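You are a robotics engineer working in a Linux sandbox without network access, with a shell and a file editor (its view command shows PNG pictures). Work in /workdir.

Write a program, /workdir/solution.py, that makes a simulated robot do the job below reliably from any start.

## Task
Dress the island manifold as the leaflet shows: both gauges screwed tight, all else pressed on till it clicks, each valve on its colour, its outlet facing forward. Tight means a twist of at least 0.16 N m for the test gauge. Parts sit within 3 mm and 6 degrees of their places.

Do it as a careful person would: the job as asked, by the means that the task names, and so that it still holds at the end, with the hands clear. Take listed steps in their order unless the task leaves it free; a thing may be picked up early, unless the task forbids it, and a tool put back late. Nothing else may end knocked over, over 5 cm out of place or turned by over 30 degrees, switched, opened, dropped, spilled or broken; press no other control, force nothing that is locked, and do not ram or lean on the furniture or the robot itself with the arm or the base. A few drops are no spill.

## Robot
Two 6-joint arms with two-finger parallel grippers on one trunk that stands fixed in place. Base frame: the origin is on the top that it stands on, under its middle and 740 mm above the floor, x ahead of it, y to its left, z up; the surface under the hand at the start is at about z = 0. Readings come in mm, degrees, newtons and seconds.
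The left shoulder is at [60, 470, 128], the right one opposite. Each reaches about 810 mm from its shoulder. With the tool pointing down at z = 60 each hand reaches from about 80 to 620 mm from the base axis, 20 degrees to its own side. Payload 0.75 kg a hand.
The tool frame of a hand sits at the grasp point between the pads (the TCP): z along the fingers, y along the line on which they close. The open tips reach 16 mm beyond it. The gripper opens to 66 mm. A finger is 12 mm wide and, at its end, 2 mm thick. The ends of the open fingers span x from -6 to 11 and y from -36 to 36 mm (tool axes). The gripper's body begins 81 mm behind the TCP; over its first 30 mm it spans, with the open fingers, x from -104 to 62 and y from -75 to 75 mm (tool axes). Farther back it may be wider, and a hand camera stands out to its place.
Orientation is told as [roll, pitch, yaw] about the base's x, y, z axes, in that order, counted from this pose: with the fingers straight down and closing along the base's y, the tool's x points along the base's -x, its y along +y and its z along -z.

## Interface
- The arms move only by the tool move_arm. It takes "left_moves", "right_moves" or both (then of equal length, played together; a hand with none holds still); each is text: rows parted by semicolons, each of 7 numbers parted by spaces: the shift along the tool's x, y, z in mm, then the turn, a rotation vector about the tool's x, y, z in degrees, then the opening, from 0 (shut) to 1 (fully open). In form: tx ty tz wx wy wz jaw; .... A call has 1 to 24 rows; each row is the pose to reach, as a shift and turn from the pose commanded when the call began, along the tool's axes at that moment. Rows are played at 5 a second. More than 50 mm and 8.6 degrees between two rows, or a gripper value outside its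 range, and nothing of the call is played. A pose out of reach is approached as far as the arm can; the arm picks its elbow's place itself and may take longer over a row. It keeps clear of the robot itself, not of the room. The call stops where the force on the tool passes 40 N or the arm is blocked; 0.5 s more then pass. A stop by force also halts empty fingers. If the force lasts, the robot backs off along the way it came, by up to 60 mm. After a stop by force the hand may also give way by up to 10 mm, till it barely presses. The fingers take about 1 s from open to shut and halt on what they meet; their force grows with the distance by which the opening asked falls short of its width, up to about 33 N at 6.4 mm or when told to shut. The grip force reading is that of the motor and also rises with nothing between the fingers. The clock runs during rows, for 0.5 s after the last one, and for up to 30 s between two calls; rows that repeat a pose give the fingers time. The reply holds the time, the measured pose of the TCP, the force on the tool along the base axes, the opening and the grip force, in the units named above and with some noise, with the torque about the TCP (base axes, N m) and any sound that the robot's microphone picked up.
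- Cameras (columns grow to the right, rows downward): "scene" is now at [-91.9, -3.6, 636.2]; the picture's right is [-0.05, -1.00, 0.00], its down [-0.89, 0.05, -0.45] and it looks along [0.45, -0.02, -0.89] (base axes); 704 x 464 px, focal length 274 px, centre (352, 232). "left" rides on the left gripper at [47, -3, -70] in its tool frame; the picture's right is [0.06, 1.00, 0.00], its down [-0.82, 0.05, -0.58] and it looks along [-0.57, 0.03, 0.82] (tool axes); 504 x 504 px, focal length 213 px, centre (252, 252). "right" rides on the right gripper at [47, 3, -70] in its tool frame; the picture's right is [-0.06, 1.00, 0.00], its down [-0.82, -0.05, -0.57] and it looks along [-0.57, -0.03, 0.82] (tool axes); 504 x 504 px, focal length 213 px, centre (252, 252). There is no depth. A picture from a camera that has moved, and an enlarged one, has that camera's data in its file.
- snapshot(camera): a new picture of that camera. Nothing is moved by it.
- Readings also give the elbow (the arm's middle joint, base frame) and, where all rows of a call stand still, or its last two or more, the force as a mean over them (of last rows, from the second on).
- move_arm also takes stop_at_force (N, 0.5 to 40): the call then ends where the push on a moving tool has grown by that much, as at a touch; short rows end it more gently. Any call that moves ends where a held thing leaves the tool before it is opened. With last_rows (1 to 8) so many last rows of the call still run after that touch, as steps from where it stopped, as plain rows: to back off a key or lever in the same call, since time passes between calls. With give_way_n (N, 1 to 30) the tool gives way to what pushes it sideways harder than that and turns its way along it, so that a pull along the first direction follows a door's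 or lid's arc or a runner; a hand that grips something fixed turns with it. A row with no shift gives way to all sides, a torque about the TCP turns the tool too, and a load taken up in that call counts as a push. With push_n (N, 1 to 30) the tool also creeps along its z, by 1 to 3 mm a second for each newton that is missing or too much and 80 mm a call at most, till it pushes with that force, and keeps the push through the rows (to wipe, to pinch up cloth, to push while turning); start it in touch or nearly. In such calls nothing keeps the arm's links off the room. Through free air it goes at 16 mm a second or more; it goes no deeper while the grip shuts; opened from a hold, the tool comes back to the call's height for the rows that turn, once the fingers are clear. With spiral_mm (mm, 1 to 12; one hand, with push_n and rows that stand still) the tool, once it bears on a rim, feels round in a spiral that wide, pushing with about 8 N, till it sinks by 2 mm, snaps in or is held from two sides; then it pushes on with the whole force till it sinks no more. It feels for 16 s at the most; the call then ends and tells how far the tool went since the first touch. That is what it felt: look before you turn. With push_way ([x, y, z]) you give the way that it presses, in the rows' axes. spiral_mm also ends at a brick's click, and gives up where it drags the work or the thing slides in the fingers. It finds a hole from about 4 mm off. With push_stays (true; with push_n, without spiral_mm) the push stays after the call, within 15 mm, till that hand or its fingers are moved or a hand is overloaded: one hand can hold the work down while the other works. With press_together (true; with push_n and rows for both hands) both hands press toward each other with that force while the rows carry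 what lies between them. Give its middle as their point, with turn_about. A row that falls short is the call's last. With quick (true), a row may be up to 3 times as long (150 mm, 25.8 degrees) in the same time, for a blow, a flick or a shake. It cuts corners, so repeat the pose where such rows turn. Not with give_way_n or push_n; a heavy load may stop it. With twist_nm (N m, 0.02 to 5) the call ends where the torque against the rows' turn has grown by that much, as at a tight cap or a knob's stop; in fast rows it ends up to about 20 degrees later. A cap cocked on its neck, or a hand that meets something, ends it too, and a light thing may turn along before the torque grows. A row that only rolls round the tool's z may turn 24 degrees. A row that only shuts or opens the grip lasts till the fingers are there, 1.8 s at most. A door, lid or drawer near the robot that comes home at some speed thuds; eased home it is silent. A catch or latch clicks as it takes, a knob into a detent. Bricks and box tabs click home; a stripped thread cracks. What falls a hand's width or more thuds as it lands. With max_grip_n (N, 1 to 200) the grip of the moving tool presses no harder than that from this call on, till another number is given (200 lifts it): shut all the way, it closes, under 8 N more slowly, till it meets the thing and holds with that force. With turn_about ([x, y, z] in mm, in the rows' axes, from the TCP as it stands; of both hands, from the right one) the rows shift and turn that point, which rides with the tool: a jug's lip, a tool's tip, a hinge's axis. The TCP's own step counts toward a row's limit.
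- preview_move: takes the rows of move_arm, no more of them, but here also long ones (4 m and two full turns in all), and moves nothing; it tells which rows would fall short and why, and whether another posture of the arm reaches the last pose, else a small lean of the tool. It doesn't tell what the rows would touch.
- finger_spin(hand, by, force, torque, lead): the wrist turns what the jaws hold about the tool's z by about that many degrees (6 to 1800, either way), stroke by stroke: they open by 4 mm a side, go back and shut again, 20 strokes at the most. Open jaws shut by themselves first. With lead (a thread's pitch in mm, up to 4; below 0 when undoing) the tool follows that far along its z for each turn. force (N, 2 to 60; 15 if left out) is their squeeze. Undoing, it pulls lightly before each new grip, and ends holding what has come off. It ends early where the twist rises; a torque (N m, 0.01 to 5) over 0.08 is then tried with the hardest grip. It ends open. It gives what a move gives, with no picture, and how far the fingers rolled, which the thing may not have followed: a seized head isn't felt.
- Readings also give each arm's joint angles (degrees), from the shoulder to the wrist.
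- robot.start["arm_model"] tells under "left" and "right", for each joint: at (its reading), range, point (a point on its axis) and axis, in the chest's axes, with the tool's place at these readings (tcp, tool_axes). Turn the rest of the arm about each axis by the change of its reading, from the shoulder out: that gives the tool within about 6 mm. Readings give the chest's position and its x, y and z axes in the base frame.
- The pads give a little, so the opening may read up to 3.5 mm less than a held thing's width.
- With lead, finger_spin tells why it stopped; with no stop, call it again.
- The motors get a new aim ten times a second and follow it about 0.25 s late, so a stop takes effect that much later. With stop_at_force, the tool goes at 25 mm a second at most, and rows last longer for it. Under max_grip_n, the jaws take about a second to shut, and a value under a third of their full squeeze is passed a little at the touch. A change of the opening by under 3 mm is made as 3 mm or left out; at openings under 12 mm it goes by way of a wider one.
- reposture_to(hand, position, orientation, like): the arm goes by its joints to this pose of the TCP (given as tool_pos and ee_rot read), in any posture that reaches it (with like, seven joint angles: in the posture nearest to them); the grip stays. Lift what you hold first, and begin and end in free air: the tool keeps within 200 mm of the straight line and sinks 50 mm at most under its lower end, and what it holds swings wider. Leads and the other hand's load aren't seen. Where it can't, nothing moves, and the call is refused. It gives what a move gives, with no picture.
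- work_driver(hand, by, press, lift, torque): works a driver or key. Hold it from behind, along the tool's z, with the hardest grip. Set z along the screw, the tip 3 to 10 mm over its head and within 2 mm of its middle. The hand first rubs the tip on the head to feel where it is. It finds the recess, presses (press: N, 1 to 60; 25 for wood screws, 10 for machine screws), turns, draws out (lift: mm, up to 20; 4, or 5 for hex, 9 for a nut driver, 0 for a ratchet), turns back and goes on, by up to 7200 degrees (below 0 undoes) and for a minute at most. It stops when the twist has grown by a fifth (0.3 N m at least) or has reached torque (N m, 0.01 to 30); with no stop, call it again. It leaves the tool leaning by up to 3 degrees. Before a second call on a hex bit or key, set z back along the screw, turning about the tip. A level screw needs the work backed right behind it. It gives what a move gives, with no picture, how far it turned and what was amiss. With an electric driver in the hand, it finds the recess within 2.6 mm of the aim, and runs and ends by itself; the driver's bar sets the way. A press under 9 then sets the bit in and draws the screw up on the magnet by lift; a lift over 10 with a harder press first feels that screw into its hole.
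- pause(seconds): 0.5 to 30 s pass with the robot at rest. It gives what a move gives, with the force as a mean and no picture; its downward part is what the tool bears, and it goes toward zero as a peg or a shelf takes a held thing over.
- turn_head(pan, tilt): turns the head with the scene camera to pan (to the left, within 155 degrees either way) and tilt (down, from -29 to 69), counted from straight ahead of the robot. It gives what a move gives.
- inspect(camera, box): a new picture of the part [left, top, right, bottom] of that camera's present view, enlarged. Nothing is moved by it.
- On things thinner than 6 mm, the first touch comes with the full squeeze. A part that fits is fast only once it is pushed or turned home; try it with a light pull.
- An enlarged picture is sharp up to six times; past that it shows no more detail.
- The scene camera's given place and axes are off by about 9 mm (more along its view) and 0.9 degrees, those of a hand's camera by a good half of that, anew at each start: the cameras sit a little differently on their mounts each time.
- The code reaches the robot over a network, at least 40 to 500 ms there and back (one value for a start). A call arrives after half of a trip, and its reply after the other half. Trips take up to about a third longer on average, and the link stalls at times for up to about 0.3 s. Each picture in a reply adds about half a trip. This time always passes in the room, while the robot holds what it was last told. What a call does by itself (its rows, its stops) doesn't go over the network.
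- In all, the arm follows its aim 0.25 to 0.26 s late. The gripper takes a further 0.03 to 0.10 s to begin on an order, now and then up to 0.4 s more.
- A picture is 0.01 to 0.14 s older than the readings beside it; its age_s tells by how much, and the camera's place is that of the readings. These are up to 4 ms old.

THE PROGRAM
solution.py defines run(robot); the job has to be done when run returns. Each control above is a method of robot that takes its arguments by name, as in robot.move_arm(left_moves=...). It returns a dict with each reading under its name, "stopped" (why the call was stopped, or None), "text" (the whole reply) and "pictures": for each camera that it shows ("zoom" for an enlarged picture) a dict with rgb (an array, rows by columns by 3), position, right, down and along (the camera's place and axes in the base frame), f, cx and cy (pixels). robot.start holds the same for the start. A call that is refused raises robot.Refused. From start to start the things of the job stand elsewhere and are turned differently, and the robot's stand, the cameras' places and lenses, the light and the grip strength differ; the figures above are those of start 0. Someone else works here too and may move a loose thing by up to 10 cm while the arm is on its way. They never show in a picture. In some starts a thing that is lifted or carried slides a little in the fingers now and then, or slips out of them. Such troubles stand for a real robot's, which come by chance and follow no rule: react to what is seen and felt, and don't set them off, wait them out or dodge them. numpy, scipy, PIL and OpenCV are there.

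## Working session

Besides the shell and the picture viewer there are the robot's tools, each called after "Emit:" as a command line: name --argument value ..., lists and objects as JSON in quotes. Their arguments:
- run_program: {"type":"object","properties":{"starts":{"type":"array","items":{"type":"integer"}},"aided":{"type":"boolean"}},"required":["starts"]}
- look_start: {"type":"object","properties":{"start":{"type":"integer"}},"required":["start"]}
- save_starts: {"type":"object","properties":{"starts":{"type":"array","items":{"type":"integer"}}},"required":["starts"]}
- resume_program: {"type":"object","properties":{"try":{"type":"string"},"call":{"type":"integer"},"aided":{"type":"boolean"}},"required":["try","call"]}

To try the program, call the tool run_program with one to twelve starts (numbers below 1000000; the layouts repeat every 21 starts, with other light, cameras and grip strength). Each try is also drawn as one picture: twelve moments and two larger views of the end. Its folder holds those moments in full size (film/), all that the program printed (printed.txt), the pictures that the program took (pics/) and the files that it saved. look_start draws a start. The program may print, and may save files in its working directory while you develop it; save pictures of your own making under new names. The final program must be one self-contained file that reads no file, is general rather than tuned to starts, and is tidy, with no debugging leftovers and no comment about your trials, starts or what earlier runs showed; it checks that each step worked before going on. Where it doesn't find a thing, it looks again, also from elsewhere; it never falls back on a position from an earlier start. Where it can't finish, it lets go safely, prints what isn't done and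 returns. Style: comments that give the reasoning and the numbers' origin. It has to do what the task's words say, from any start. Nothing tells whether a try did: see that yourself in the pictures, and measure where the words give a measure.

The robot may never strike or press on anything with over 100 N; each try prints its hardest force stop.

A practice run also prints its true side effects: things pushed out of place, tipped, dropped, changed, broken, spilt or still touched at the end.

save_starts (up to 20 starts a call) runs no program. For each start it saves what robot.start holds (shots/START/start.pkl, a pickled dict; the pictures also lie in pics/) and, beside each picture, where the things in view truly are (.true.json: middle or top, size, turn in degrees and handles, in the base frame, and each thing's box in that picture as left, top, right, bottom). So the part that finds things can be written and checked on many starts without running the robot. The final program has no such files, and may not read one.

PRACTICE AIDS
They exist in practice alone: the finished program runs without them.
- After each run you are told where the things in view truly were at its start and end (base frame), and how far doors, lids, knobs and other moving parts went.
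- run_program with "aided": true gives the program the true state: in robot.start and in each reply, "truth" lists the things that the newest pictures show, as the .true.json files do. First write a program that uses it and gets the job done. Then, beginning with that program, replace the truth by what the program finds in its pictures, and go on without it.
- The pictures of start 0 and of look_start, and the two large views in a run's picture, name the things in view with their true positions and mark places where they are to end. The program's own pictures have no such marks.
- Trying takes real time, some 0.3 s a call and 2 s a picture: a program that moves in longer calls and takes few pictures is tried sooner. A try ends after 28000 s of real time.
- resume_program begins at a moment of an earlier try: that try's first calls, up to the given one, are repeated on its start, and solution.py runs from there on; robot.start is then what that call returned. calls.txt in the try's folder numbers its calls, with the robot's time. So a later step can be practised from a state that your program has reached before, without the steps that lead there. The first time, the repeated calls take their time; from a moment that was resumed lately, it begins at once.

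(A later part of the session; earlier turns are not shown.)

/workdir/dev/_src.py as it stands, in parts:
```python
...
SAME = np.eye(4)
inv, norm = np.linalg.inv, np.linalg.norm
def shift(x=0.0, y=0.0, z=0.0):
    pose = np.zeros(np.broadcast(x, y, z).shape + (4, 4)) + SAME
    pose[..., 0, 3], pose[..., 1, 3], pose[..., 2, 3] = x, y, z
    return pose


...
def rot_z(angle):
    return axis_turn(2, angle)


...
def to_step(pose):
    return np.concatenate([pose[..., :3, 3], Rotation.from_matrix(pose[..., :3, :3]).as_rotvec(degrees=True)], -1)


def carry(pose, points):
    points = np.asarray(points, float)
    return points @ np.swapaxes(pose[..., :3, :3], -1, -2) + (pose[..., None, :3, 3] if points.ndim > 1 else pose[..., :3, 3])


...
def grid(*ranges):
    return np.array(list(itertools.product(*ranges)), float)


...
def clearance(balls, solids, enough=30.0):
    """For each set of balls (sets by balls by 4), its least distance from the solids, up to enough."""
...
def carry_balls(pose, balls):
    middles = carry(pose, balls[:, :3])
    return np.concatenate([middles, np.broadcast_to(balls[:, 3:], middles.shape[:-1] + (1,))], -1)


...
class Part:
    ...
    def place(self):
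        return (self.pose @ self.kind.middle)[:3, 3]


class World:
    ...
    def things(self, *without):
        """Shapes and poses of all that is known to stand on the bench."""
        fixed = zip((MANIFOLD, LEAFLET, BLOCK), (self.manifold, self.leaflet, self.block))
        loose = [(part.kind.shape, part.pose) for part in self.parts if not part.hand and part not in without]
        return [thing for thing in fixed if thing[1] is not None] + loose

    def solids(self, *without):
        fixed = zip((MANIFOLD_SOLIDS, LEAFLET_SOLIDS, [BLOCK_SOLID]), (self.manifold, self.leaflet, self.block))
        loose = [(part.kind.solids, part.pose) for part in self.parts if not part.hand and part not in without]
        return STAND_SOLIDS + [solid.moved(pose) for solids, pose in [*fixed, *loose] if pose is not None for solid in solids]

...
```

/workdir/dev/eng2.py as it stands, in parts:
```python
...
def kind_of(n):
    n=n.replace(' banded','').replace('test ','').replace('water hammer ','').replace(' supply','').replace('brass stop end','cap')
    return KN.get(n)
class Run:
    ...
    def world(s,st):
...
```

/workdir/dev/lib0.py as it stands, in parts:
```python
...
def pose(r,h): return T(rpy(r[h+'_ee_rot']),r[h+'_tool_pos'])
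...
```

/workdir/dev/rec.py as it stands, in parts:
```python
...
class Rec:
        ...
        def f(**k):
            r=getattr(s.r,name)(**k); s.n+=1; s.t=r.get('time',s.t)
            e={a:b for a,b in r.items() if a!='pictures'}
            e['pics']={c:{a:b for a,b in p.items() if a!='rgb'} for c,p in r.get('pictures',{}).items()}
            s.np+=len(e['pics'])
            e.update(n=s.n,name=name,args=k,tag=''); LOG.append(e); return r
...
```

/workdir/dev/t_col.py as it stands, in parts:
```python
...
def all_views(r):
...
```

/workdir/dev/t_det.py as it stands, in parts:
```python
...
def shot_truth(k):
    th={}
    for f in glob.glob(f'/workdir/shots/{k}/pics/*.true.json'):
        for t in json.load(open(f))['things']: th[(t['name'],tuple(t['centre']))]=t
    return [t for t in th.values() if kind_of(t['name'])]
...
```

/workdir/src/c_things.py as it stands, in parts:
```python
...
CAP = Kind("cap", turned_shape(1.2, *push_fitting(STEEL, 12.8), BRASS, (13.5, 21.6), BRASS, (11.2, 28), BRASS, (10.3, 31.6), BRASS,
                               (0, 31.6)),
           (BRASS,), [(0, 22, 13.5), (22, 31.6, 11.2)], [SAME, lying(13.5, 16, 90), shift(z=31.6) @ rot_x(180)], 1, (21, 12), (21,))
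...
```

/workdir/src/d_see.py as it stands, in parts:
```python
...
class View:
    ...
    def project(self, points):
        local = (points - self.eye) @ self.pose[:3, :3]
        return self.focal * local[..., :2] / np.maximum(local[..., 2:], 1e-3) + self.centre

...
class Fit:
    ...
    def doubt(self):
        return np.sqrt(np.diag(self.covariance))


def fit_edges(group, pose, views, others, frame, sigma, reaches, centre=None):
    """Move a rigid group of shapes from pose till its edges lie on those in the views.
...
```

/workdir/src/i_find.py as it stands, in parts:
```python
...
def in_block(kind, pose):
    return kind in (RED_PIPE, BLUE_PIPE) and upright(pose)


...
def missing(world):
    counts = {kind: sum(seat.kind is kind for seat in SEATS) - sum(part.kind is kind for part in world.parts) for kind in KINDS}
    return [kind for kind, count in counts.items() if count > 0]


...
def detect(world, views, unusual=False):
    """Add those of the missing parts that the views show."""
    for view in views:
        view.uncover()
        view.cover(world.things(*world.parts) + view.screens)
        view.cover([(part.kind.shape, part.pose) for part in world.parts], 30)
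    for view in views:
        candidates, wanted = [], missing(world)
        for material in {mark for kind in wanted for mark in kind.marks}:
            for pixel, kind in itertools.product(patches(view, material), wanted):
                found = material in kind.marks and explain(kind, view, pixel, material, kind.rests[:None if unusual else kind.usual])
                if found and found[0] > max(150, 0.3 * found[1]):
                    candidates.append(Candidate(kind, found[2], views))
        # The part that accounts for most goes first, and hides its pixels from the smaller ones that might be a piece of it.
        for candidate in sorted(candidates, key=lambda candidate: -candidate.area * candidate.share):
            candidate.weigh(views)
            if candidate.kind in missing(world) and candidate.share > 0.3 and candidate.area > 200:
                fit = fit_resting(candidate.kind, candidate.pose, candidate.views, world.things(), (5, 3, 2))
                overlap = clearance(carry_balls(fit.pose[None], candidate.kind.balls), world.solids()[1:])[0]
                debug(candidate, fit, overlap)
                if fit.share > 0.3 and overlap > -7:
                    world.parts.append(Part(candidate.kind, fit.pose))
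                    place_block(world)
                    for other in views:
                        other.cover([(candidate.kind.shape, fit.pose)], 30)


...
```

```bash
cd /workdir/dev; export OMP_NUM_THREADS=1 OPENBLAS_NUM_THREADS=1; python3 - <<'E'
s=open('/workdir/src/i_find.py').read()
s=s.replace('''    for view in views:
        candidates, wanted = [], missing(world)
''','''    # A cap looks much like a piece of a valve, so the first round only takes what accounts for more than a cap can.
    for least, view in itertools.product((600, 150), views):
        candidates, wanted = [], missing(world)
''')
s=s.replace('if found and found[0] > max(150, 0.3 * found[1]):','if found and found[0] > max(least, 0.3 * found[1]):')
s=s.replace('candidate.share > 0.3 and candidate.area > 200:','candidate.share > 0.35 and candidate.area * candidate.share > least:')
s=s.replace('''                overlap = clearance(carry_balls(fit.pose[None], candidate.kind.balls), world.solids()[1:])[0]
''','''                core = grid([0], [0], np.linspace(8, candidate.kind.length - 8, 5), [0])
                overlap = clearance(carry_balls(fit.pose[None], core), [solid for solid in world.solids()])[0] + 30 * in_block(candidate.kind, fit.pose) * (world.block is not None)
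''').replace('if fit.share > 0.3 and overlap > -7:','if fit.share > 0.35 and fit.count > 30 and overlap > 2:')
open('/workdir/src/i_find.py','w').write(s)
E
python3 t_det.py .45 020_start{0,8} 019_start10; cat > t_cal.py <<'E'
from t_col import *
from t_det import shot_truth
for d in sorted(glob.glob('/workdir/runs/020_*')):
    r=Run(d); W,V=all_views(r); T=shot_truth(int(d.split('start')[1])%21)
    print(d[-8:],to_step(W.manifold)[[0,1,5]],*[np.r_[a.offsets,to_step(inv(a.given_mount)@a.mount)[:3]].round(1) for a in W.arms])
    A=[];B=[]
    for p in W.parts:
        if 'valve' in p.kind.name or p.kind is CAP: continue
        c=[t['centre'] for t in T if kind_of(t['name']) is p.kind]
        if c: c=min(c,key=lambda c:norm(c-p.place)); A.append(p.place[:2]);B.append(c[:2])
    A=np.array(A);B=np.array(B); f=least_squares(lambda x:(carry(shift(*x[:2])@rot_z(x[2]),np.c_[A*(1+x[3]/100),0*A[:,0]])[:,:2]-B).ravel(),[0,0,0,0],loss='soft_l1'); print('   frame',f.x,'rms %.1f'%np.std(f.fun))
    last=max(v.n for v in V if v.cam=='scene'); out=[]
    for v in V:
        if v.n<last: continue
        for p in W.parts:
            if norm(v.project(p.place)-252)<40 and norm(p.place-v.eye)<200:
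                fr=shift(*p.place); f=fit_edges([(p.kind.shape,SAME)],p.pose,[v],W.things(p),fr,(10,10,10,1.5,1.5,10),(10,6,3,2,1))
                out.append('%s%s %.2f z±%.1f'%(v.cam[0],((f.pose@p.kind.middle)[:3,3]-[*p.place[:2],(p.kind.rests[0]@p.kind.middle)[2,3]]).round(0).astype(int),f.share,f.doubt[2]))
    print('   ',*out)
E
python3 t_cal.py
```

```text
020_start0 missing [] 9.3 s [   0.79    0.83 1355.06]
  cap             [358. 392.  16.] ev 0.55 area  401 edge 0.00/0 ovl -6 18 red supply pipe
020_start8 missing [] 8.6 s [   0.8     0.81 1311.63]
019_start10 missing [] 8.3 s [   0.81    0.84 1349.43]
0_start0 [318.51  12.79   0.41] [-0.7  0.3  0.2  3.   0.8 -2.3  1.1  0.8 -2.3] [ 0.2  0.2 -0.3  0.6 -0.2  3.7  0.4  1.3 -6.1]
   frame [ 1.27 -0.76 -0.36 -0.06] rms 0.5
    l[ 0  0 -3] 0.70 z±1.6 l[0 0 0] 0.68 z±0.9 l[0 1 4] 0.44 z±3.9 l[ 0  0 -4] 0.69 z±1.6 l[-1  0  1] 0.80 z±1.0 r[ 1 -1  0] 0.80 z±0.5 r[ 0 -1 -5] 1.00 z±1.5 r[-1  0 -2] 0.95 z±0.5 r[ 0  0 -4] 1.00 z±1.4
_start12 [321.58  14.65  -0.01] [ -0.2   0.1   0.5   2.2  -0.3   1.6   3.8  -5.  -14.2] [-2.4 -0.5  0.3  7.2  0.2 -0.  -0.8 -0.4  0.7]
   frame [-1.74 -4.34 -0.03 -0.08] rms 0.7
    l[ 0 -3  0] 0.87 z±0.5 l[-2 -1  1] 0.89 z±0.8 l[-3  0 -3] 0.65 z±1.1 l[-3  2 -2] 0.94 z±0.9 r[-5  1 -1] 0.90 z±0.4 r[-2 -1  0] 1.00 z±1.3 r[-2  0  2] 0.56 z±0.5 r[0 0 1] 0.68 z±1.0 r[-3 -1 -1] 1.00 z±1.2
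_start16 [316.82 -37.94  -0.05] [-1.1  0.1  0.2  3.1  0.3 -2.4 -2.6 -0.9 -1.2] [-0.9 -0.1  0.1  3.   0.7  4.4  1.5 -0.6  7.6]
   frame [ 3.12 -2.24  0.08 -0.05] rms 0.5
    l[ 1  1 -2] 0.81 z±0.4 l[0 0 0] 0.95 z±0.9 l[0 1 0] 0.82 z±0.9 l[ 0  0 -2] 0.62 z±1.2 l[0 0 0] 0.87 z±0.8 r[ 0  0 -5] 0.97 z±1.5 r[ 2  0 -4] 0.93 z±1.7 r[ 1  1 -5] 0.97 z±1.6 r[1 2 0] 0.91 z±0.5
_start19 [275.28  58.5    0.24] [ 1.1  0.1 -0.1 -2.6 -0.9 -0.3  0.9  0.3  5.2] [ 0.8  0.6 -0.4 -2.2 -1.5 -3.1  0.3 -0.8  0.7]
   frame [-5.32  2.66 -0.24 -0.11] rms 0.4
    l[-1  0 -1] 0.91 z±0.4 l[0 0 1] 0.90 z±0.9 l[ 0  0 -1] 0.81 z±1.8 l[-1 -1  0] 0.65 z±1.1 l[-1  0  1] 0.75 z±0.9 r[-1  0 -1] 0.76 z±0.4 r[ 0 -1 -5] 0.99 z±1.4 r[  0   0 -12] 0.64 z±5.1 r[-1  0 -3] 0.89 z±0.5
0_start4 [321.57  14.04   1.04] [ 1.   0.1  0.1  0.1  2.1  5.2 -3.8 -0.3  5.4] [ 1.3  0.2  0.2 -1.1 -2.  -0.5 -6.9  9.9  8.5]
   frame [-1.64  1.62 -0.99 -0.11] rms 0.5
    l[-2 -1  1] 0.67 z±0.9 l[0 0 2] 0.71 z±0.9 l[ 0 -1 -1] 0.89 z±0.9 l[-1  0 -2] 0.88 z±0.5 r[-1  0  0] 0.67 z±0.5 r[ 0 -1 -2] 0.78 z±1.7 r[-1  0  0] 0.63 z±0.5 r[-1  0 -2] 0.82 z±1.9 r[-1 -1 -1] 0.75 z±0.6
0_start6 [328.1    4.51  -0.83] [-0.4  0.1 -0.3 -1.1 -3.9  2.5  0.4 -0.7  6.7] [-1.1 -0.3  0.8 -0.2 -0.8 -2.3  5.   2.9  5.5]
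   frame [-7.97  0.9   0.83 -0.03] rms 0.5
    l[ 0 -1 -1] 0.86 z±0.4 l[-1 -1  2] 0.79 z±0.8 l[-1 -2 -1] 0.57 z±1.3 l[0 0 1] 0.86 z±0.8 r[-3  2 -1] 0.95 z±0.4 r[-2  1 -2] 0.91 z±1.5 r[-2  1 -3] 0.93 z±1.6 r[0 0 0] 0.70 z±0.7 r[ 0  1 -1] 0.80 z±1.0
0_start7 [272.45  10.07   0.09] [ 0.6  0.2 -0.2 -0.9  0.2  2.  -0.3  0.1  0.3] [ 0.2  0.1 -0.2 -0.5 -0.4 -0.4  1.4  0.  -2.9]
   frame [-2.98  0.54 -0.06  0.06] rms 0.3
    l[-1  0  1] 0.86 z±0.8 l[-2 -1  2] 0.83 z±0.9 l[-1  1 -2] 0.63 z±1.3 l[-1  1 -3] 0.79 z±1.2 r[ 0  0 -1] 0.94 z±0.4 r[ 0 -1 -4] 0.96 z±1.4 r[0 0 1] 0.85 z±0.5 r[ 0  0 -2] 0.99 z±1.3 r[ 0  0 -3] 0.95 z±1.5
0_start8 [321.76  10.43   0.21] [-0.3  0.   0.1  0.5 -0.6 -0.2 -6.7  0.6 18.4] [ 0.2 -0.   0.3 -0.3 -1.5 -2.7 -4.2  2.1  5.7]
   frame [-1.93  0.78 -0.18  0.04] rms 0.8
    l[0 1 1] 0.62 z±0.9 l[0 0 1] 0.89 z±0.9 l[ 0 -1 -1] 0.67 z±1.3 l[ 3  0 -1] 0.90 z±0.5 r[0 0 0] 0.74 z±0.4 r[0 0 0] 0.82 z±1.6 r[ 1 -1 -3] 0.91 z±1.6 r[ 0  0 -3] 0.97 z±1.4 r[ 0  0 -2] 0.86 z±0.5
```

```bash
cd /workdir; wc -l src/*.py dev/*.py; ls runs | tail -20
```

```text
    90 src/a_geom.py
   136 src/b_shape.py
    42 src/b_solid.py
    28 src/c_colours.py
   147 src/c_things.py
   225 src/d_see.py
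   117 src/e_body.py
   146 src/f_arm.py
   165 src/g_world.py
   132 src/h_measure.py
   160 src/i_find.py
  1402 dev/_src.py
    38 dev/ba0.py
     6 dev/build.py
    20 dev/cal1.py
     3 dev/col0.py
    20 dev/e1.py
    26 dev/e10.py
    15 dev/e11.py
    19 dev/e12.py
    15 dev/e13.py
    38 dev/e2.py
    14 dev/e3.py
    13 dev/e4.py
    29 dev/e5.py
    12 dev/e6.py
    23 dev/e7.py
    27 dev/e8.py
     8 dev/e9.py
    66 dev/eng.py
    65 dev/eng2.py
    63 dev/lib0.py
    54 dev/lib1.py
    13 dev/mk.py
    55 dev/models.py
    36 dev/rec.py
    16 dev/t1.py
    13 dev/t10.py
    34 dev/t11.py
    13 dev/t12.py
     8 dev/t2.py
    14 dev/t3.py
    42 dev/t4.py
    20 dev/t5.py
    20 dev/t6.py
    30 dev/t7.py
    14 dev/t8.py
     8 dev/t9.py
    19 dev/t_cal.py
    36 dev/t_col.py
    23 dev/t_det.py
    21 dev/t_gmm.py
    24 dev/tools.py
    20 dev/x_survey.py
  3843 total
010_start1
011_start1
012_start1
013_start1
014_start1
015_start1
016_start1
017_start1
018_start1
019_start10
019_start2
019_start3
020_start0
020_start12
020_start16
020_start19
020_start4
020_start6
020_start7
020_start8
```

```bash
cd /workdir/src; cat a_geom.py b_shape.py b_solid.py
```

```text
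import functools
import itertools

import cv2
import numpy as np
from scipy.optimize import least_squares
from scipy.spatial.transform import Rotation


class Trouble(Exception):
    """A step did not work out; the job makes the arms safe, looks again and tries anew."""


# --------------------------------------------------------------------------------------------------
# Poses: 4 x 4 matrices, or stacks of them. Lengths are in mm, angles in degrees, forces in N.
# --------------------------------------------------------------------------------------------------

X, Y, Z = np.eye(3)
SAME = np.eye(4)
inv, norm = np.linalg.inv, np.linalg.norm


def shift(x=0.0, y=0.0, z=0.0):
    pose = np.zeros(np.broadcast(x, y, z).shape + (4, 4)) + SAME
    pose[..., 0, 3], pose[..., 1, 3], pose[..., 2, 3] = x, y, z
    return pose


def axis_turn(axis, angle):
    i, j = (axis + 1) % 3, (axis + 2) % 3
    pose = np.zeros(np.shape(angle) + (4, 4)) + SAME
    pose[..., i, i] = pose[..., j, j] = np.cos(np.radians(angle))
    pose[..., j, i] = np.sin(np.radians(angle))
    pose[..., i, j] = -pose[..., j, i]
    return pose


def rot_x(angle):
    return axis_turn(0, angle)


def rot_y(angle):
    return axis_turn(1, angle)


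def rot_z(angle):
    return axis_turn(2, angle)


def from_step(step):
    """The pose of a step: a shift and a rotation vector, as in a row of move_arm."""
    step = np.asarray(step, float)
    pose = shift(*step.T[:3])
    pose[..., :3, :3] = Rotation.from_rotvec(step[..., 3:], degrees=True).as_matrix()
    return pose


def to_step(pose):
    return np.concatenate([pose[..., :3, 3], Rotation.from_matrix(pose[..., :3, :3]).as_rotvec(degrees=True)], -1)


def carry(pose, points):
    points = np.asarray(points, float)
    return points @ np.swapaxes(pose[..., :3, :3], -1, -2) + (pose[..., None, :3, 3] if points.ndim > 1 else pose[..., :3, 3])


def unit(vector):
    return vector / np.maximum(norm(vector, axis=-1, keepdims=True), 1e-9)


def angle_between(a, b):
    return np.degrees(np.arccos(np.clip(np.sum(unit(a) * unit(b), -1), -1, 1)))


def bearing(x, y):
    return np.degrees(np.arctan2(y, x))


def wrap(angle):
    return (angle + 180) % 360 - 180


def grid(*ranges):
    return np.array(list(itertools.product(*ranges)), float)


def span(half, step):
    return np.arange(-round(half / step), round(half / step) + 1) * step


# --------------------------------------------------------------------------------------------------
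# Shapes: solids of cones and prisms, each with a material, that rays can be cast on.
# --------------------------------------------------------------------------------------------------

WOOD, BOARD, BRASS, COPPER, STEEL, WHITE, BLACK, RED, BLUE, GREEN, YELLOW, OTHER = range(12)


def rectangle(x, y):
    return [(x[0], y[0]), (x[1], y[0]), (x[1], y[1]), (x[0], y[1])]


class Shape:
    def __init__(self, spacing):
        self.spacing = spacing                  # between the sample points on an edge, mm
        self.cone_rows, self.prism_rows, self.edge_rows = [], [], []

    def turned(self, frame, *profile):
        """A turned surface about the frame's z: (radius, height), material, (radius, height), ..."""
        for (r0, h0), material, (r1, h1) in zip(profile[0::2], profile[1::2], profile[2::2]):
            h1 = h1 if abs(h1 - h0) > 0.01 else h0 + 0.01           # a flat ring is a very flat cone
            self.cone_rows.append([*frame[:3, 3], *frame[:3, 2], r0, h0, r1, h1, material])
        for radius, height in profile[0::2]:
            a = np.linspace(0, 2 * np.pi, int(6.3 * radius / self.spacing), endpoint=False)
            out = np.c_[np.cos(a), np.sin(a), 0 * a]
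            self.edge_rows.append(np.c_[carry(frame, radius * out + height * Z), np.cross(Z, out) @ frame[:3, :3].T])
        return self

    def prism(self, frame, corners, low, high, material, top_corners=None):
        """A convex prism along the frame's z, tapered if top_corners differ; corners go round anticlockwise."""
        foot = carry(frame, [(*corner, low) for corner in corners])
        top = carry(frame, [(*corner, high) for corner in top_corners or corners])
        sides, rise = np.roll(foot, -1, 0) - foot, top - foot
        normals = np.r_[unit(np.cross(sides, rise)), [-frame[:3, 2], frame[:3, 2]]]
        planes = np.c_[normals, np.sum(normals * np.r_[foot, [foot[0], top[0]]], 1)]
        middle = (foot + top).mean(0) / 2
        self.prism_rows.append((np.resize(planes, (8, 4)), [*middle, norm(np.r_[foot, top] - middle, axis=1).max(), material]))
        for start, way in [*zip(foot, sides), *zip(top, np.roll(top, -1, 0) - top), *zip(foot, rise)]:
            count = int(norm(way) / self.spacing)
            share = (np.arange(count)[:, None] + 0.5) / max(count, 1)
            self.edge_rows.append(np.c_[start + share * way, np.tile(unit(way), (count, 1))])
        return self

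    def box(self, frame, x, y, z, material):
        return self.prism(frame, rectangle(x, y), *z, material)

    def hexagon(self, frame, across, low, high, material):
        """A flat faces the frame's x."""
        a = np.radians(np.arange(30, 390, 60))
        return self.prism(frame, across / 3 ** 0.5 * np.c_[np.cos(a), np.sin(a)], low, high, material)

    def done(self):
        self.cones = np.array(self.cone_rows, float).reshape(-1, 11)
        self.planes = np.array([row[0] for row in self.prism_rows]).reshape(-1, 8, 4)
        self.edges = np.concatenate(self.edge_rows)
        r0, h0, r1, h1, material = self.cones[:, 6:].T
        balls = np.c_[self.cones[:, :3] + self.cones[:, 3:6] * (h0 + h1)[:, None] / 2,
                      np.hypot(np.maximum(r0, r1), (h1 - h0) / 2), material]
        self.balls = np.r_[balls, np.array([row[1] for row in self.prism_rows]).reshape(-1, 5)]
        low, high = self.edges[:, :3].min(0), self.edges[:, :3].max(0)
        self.middle, self.radius = (low + high) / 2, norm(high - low) / 2 + 2
        return self

    def cast(self, eye, rays):
        """Distance and material of the first hit of each unit ray; inf and WOOD for a miss."""
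        depth, material = np.full(len(rays), np.inf), np.full(len(rays), WOOD)
        to_ball = self.balls[:, :3] - eye
        touch = np.sum(to_ball ** 2, 1) - self.balls[:, 3] ** 2
        ray, solid = np.nonzero(rays @ to_ball.T > np.where(touch > 0, np.sqrt(np.abs(touch)), -np.inf))
        on_cone = solid < len(self.cones)
        reach = np.empty(len(ray))
        with np.errstate(invalid="ignore", divide="ignore"):
            reach[on_cone] = cone_hits(self.cones[solid[on_cone]], eye, rays[ray[on_cone]])
            reach[~on_cone] = prism_hits(self.planes[solid[~on_cone] - len(self.cones)], eye, rays[ray[~on_cone]])
        order = np.flatnonzero(np.isfinite(reach))
        order = order[np.argsort(-reach[order])]                    # the nearest hit is written last
        depth[ray[order]], material[ray[order]] = reach[order], self.balls[solid[order], 4]
        return depth, material

    def contour(self, eye):
        """Points and directions of all lines where an edge may show: corners, rims and cones' sides."""
        cones = self.cones[np.abs(self.cones[:, 9] - self.cones[:, 7]) > self.spacing / 2]
        origin, axis = cones[:, :3], cones[:, 3:6]
        r0, h0, r1, h1 = cones[:, 6:10].T[:, :, None]
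        height = np.sum((eye - origin) * axis, 1, keepdims=True)
        radial = eye - origin - height * axis
        # A line of sight grazes the cone at this angle round its axis, counted from the eye's side.
        cos = (r0 + (r1 - r0) * (height - h0) / (h1 - h0)) / np.maximum(norm(radial, axis=1, keepdims=True), 1e-6)
        cos = np.clip(cos, -1, 1)
        count = np.ceil(np.abs(h1 - h0)[:, 0] / self.spacing).astype(int)
        index = np.repeat(np.arange(len(cones)), count)
        share = ((np.arange(len(index)) - (np.cumsum(count) - count)[index] + 0.5) / count[index])[:, None]
        rows = [self.edges]
        for side in (-1, 1):
            out = cos * unit(radial) + side * np.sqrt(1 - cos ** 2) * np.cross(axis, unit(radial))
            start, way = origin + h0 * axis + r0 * out, (h1 - h0) * axis + (r1 - r0) * out
            rows.append(np.c_[start[index] + share * way[index], unit(way)[index]])
        rows = np.concatenate(rows)
        return rows[:, :3], rows[:, 3:]


def cone_hits(cones, eye, rays):
    offset, axis = eye - cones[:, :3], cones[:, 3:6]
    r0, h0, r1, h1 = cones[:, 6:10].T
    slope = (r1 - r0) / (h1 - h0)
    height, climb = np.sum(offset * axis, 1), np.sum(rays * axis, 1)
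    radius = r0 + slope * (height - h0)
    a = 1 - climb ** 2 * (1 + slope ** 2)
    b = np.sum(offset * rays, 1) - height * climb - radius * slope * climb
    c = np.sum(offset ** 2, 1) - height ** 2 - radius ** 2
    roots = (-b + np.array([[-1], [1]]) * np.sqrt(b * b - a * c)) / a
    share = (height + roots * climb - h0) / (h1 - h0)
    return np.where((roots > 0) & (share >= 0) & (share <= 1), roots, np.inf).min(0)


def prism_hits(planes, eye, rays):
    closing = np.einsum("npk,nk->np", planes[..., :3], rays)
    reach = (planes[..., 3] - planes[..., :3] @ eye) / closing
    enter = np.where(closing < 0, reach, -np.inf).max(1)
    leave = np.where(closing >= 0, reach, np.inf).min(1)
    return np.where((enter <= leave) & (enter > 0), enter, np.inf)


def cast_all(things, eye, rays):
    """The first hit on any of the (shape, pose) pairs: distance, material and the pair's index."""
    depth, material, owner = np.full(len(rays), np.inf), np.full(len(rays), WOOD), np.full(len(rays), -1)
    for index, (shape, pose) in enumerate(things):
        to_middle = carry(pose, shape.middle) - eye
        touch = to_middle @ to_middle - shape.radius ** 2
        near = np.flatnonzero(rays @ to_middle > (np.sqrt(touch) if touch > 0 else -np.inf))
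        if len(near):
            reach, found = shape.cast(carry(inv(pose), eye), rays[near] @ pose[:3, :3])
            first = reach < depth[near]
            depth[near[first]], material[near[first]], owner[near[first]] = reach[first], found[first], index
    return depth, material, owner


# --------------------------------------------------------------------------------------------------
# Room: obstacles are plain solids, and what moves among them is a set of balls.
# --------------------------------------------------------------------------------------------------


class Solid:
    """An obstacle: a box from z = low to high whose upright edges are rounded; with no width, a cylinder."""

    def __init__(self, pose, low, high, radius=0.0, half_x=0.0, half_y=0.0):
        self.pose, self.radius = pose @ shift(z=(low + high) / 2), radius
        self.half = np.array([half_x, half_y, (high - low) / 2])
        self.bounds = np.abs(self.pose[:3, :3]) @ (self.half + (radius, radius, 0))

    def moved(self, pose):
        return Solid(pose @ self.pose, -self.half[2], self.half[2], self.radius, *self.half[:2])

    def balls(self):
        """Small balls that line a cylinder's skin."""
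        around, along = grid(range(0, 360, 45), np.linspace(-1, 1, int(self.half[2] / 10) + 2)).T
        skin = self.pose @ rot_z(around) @ shift(self.radius - 1, 0, along * (self.half[2] - 1))
        return np.c_[skin[:, :3, 3], np.full(len(skin), 1.5)]

    def distance(self, points):
        x, y, z = np.moveaxis(np.abs((points - self.pose[:3, 3]) @ self.pose[:3, :3]) - self.half, -1, 0)
        side = np.hypot(np.maximum(x, 0), np.maximum(y, 0)) + np.minimum(np.maximum(x, y), 0) - self.radius
        return np.hypot(np.maximum(side, 0), np.maximum(z, 0)) + np.minimum(np.maximum(side, z), 0)


def box_solid(pose, x, y, z):
    return Solid(pose @ shift(np.mean(x), np.mean(y)), *z, 0, np.ptp(x) / 2, np.ptp(y) / 2)


def clearance(balls, solids, enough=30.0):
    """For each set of balls (sets by balls by 4), its least distance from the solids, up to enough."""
    least = np.full(len(balls), enough)
    low, high = (balls[..., :3] - balls[..., 3:]).min(1) - enough, (balls[..., :3] + balls[..., 3:]).max(1) + enough
    for solid in solids:
        middle = solid.pose[:3, 3]
        near = np.all((low < middle + solid.bounds) & (high > middle - solid.bounds), 1)
        if near.any():
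            least[near] = np.minimum(least[near], (solid.distance(balls[near, :, :3]) - balls[near, :, 3]).min(1))
    return least
```

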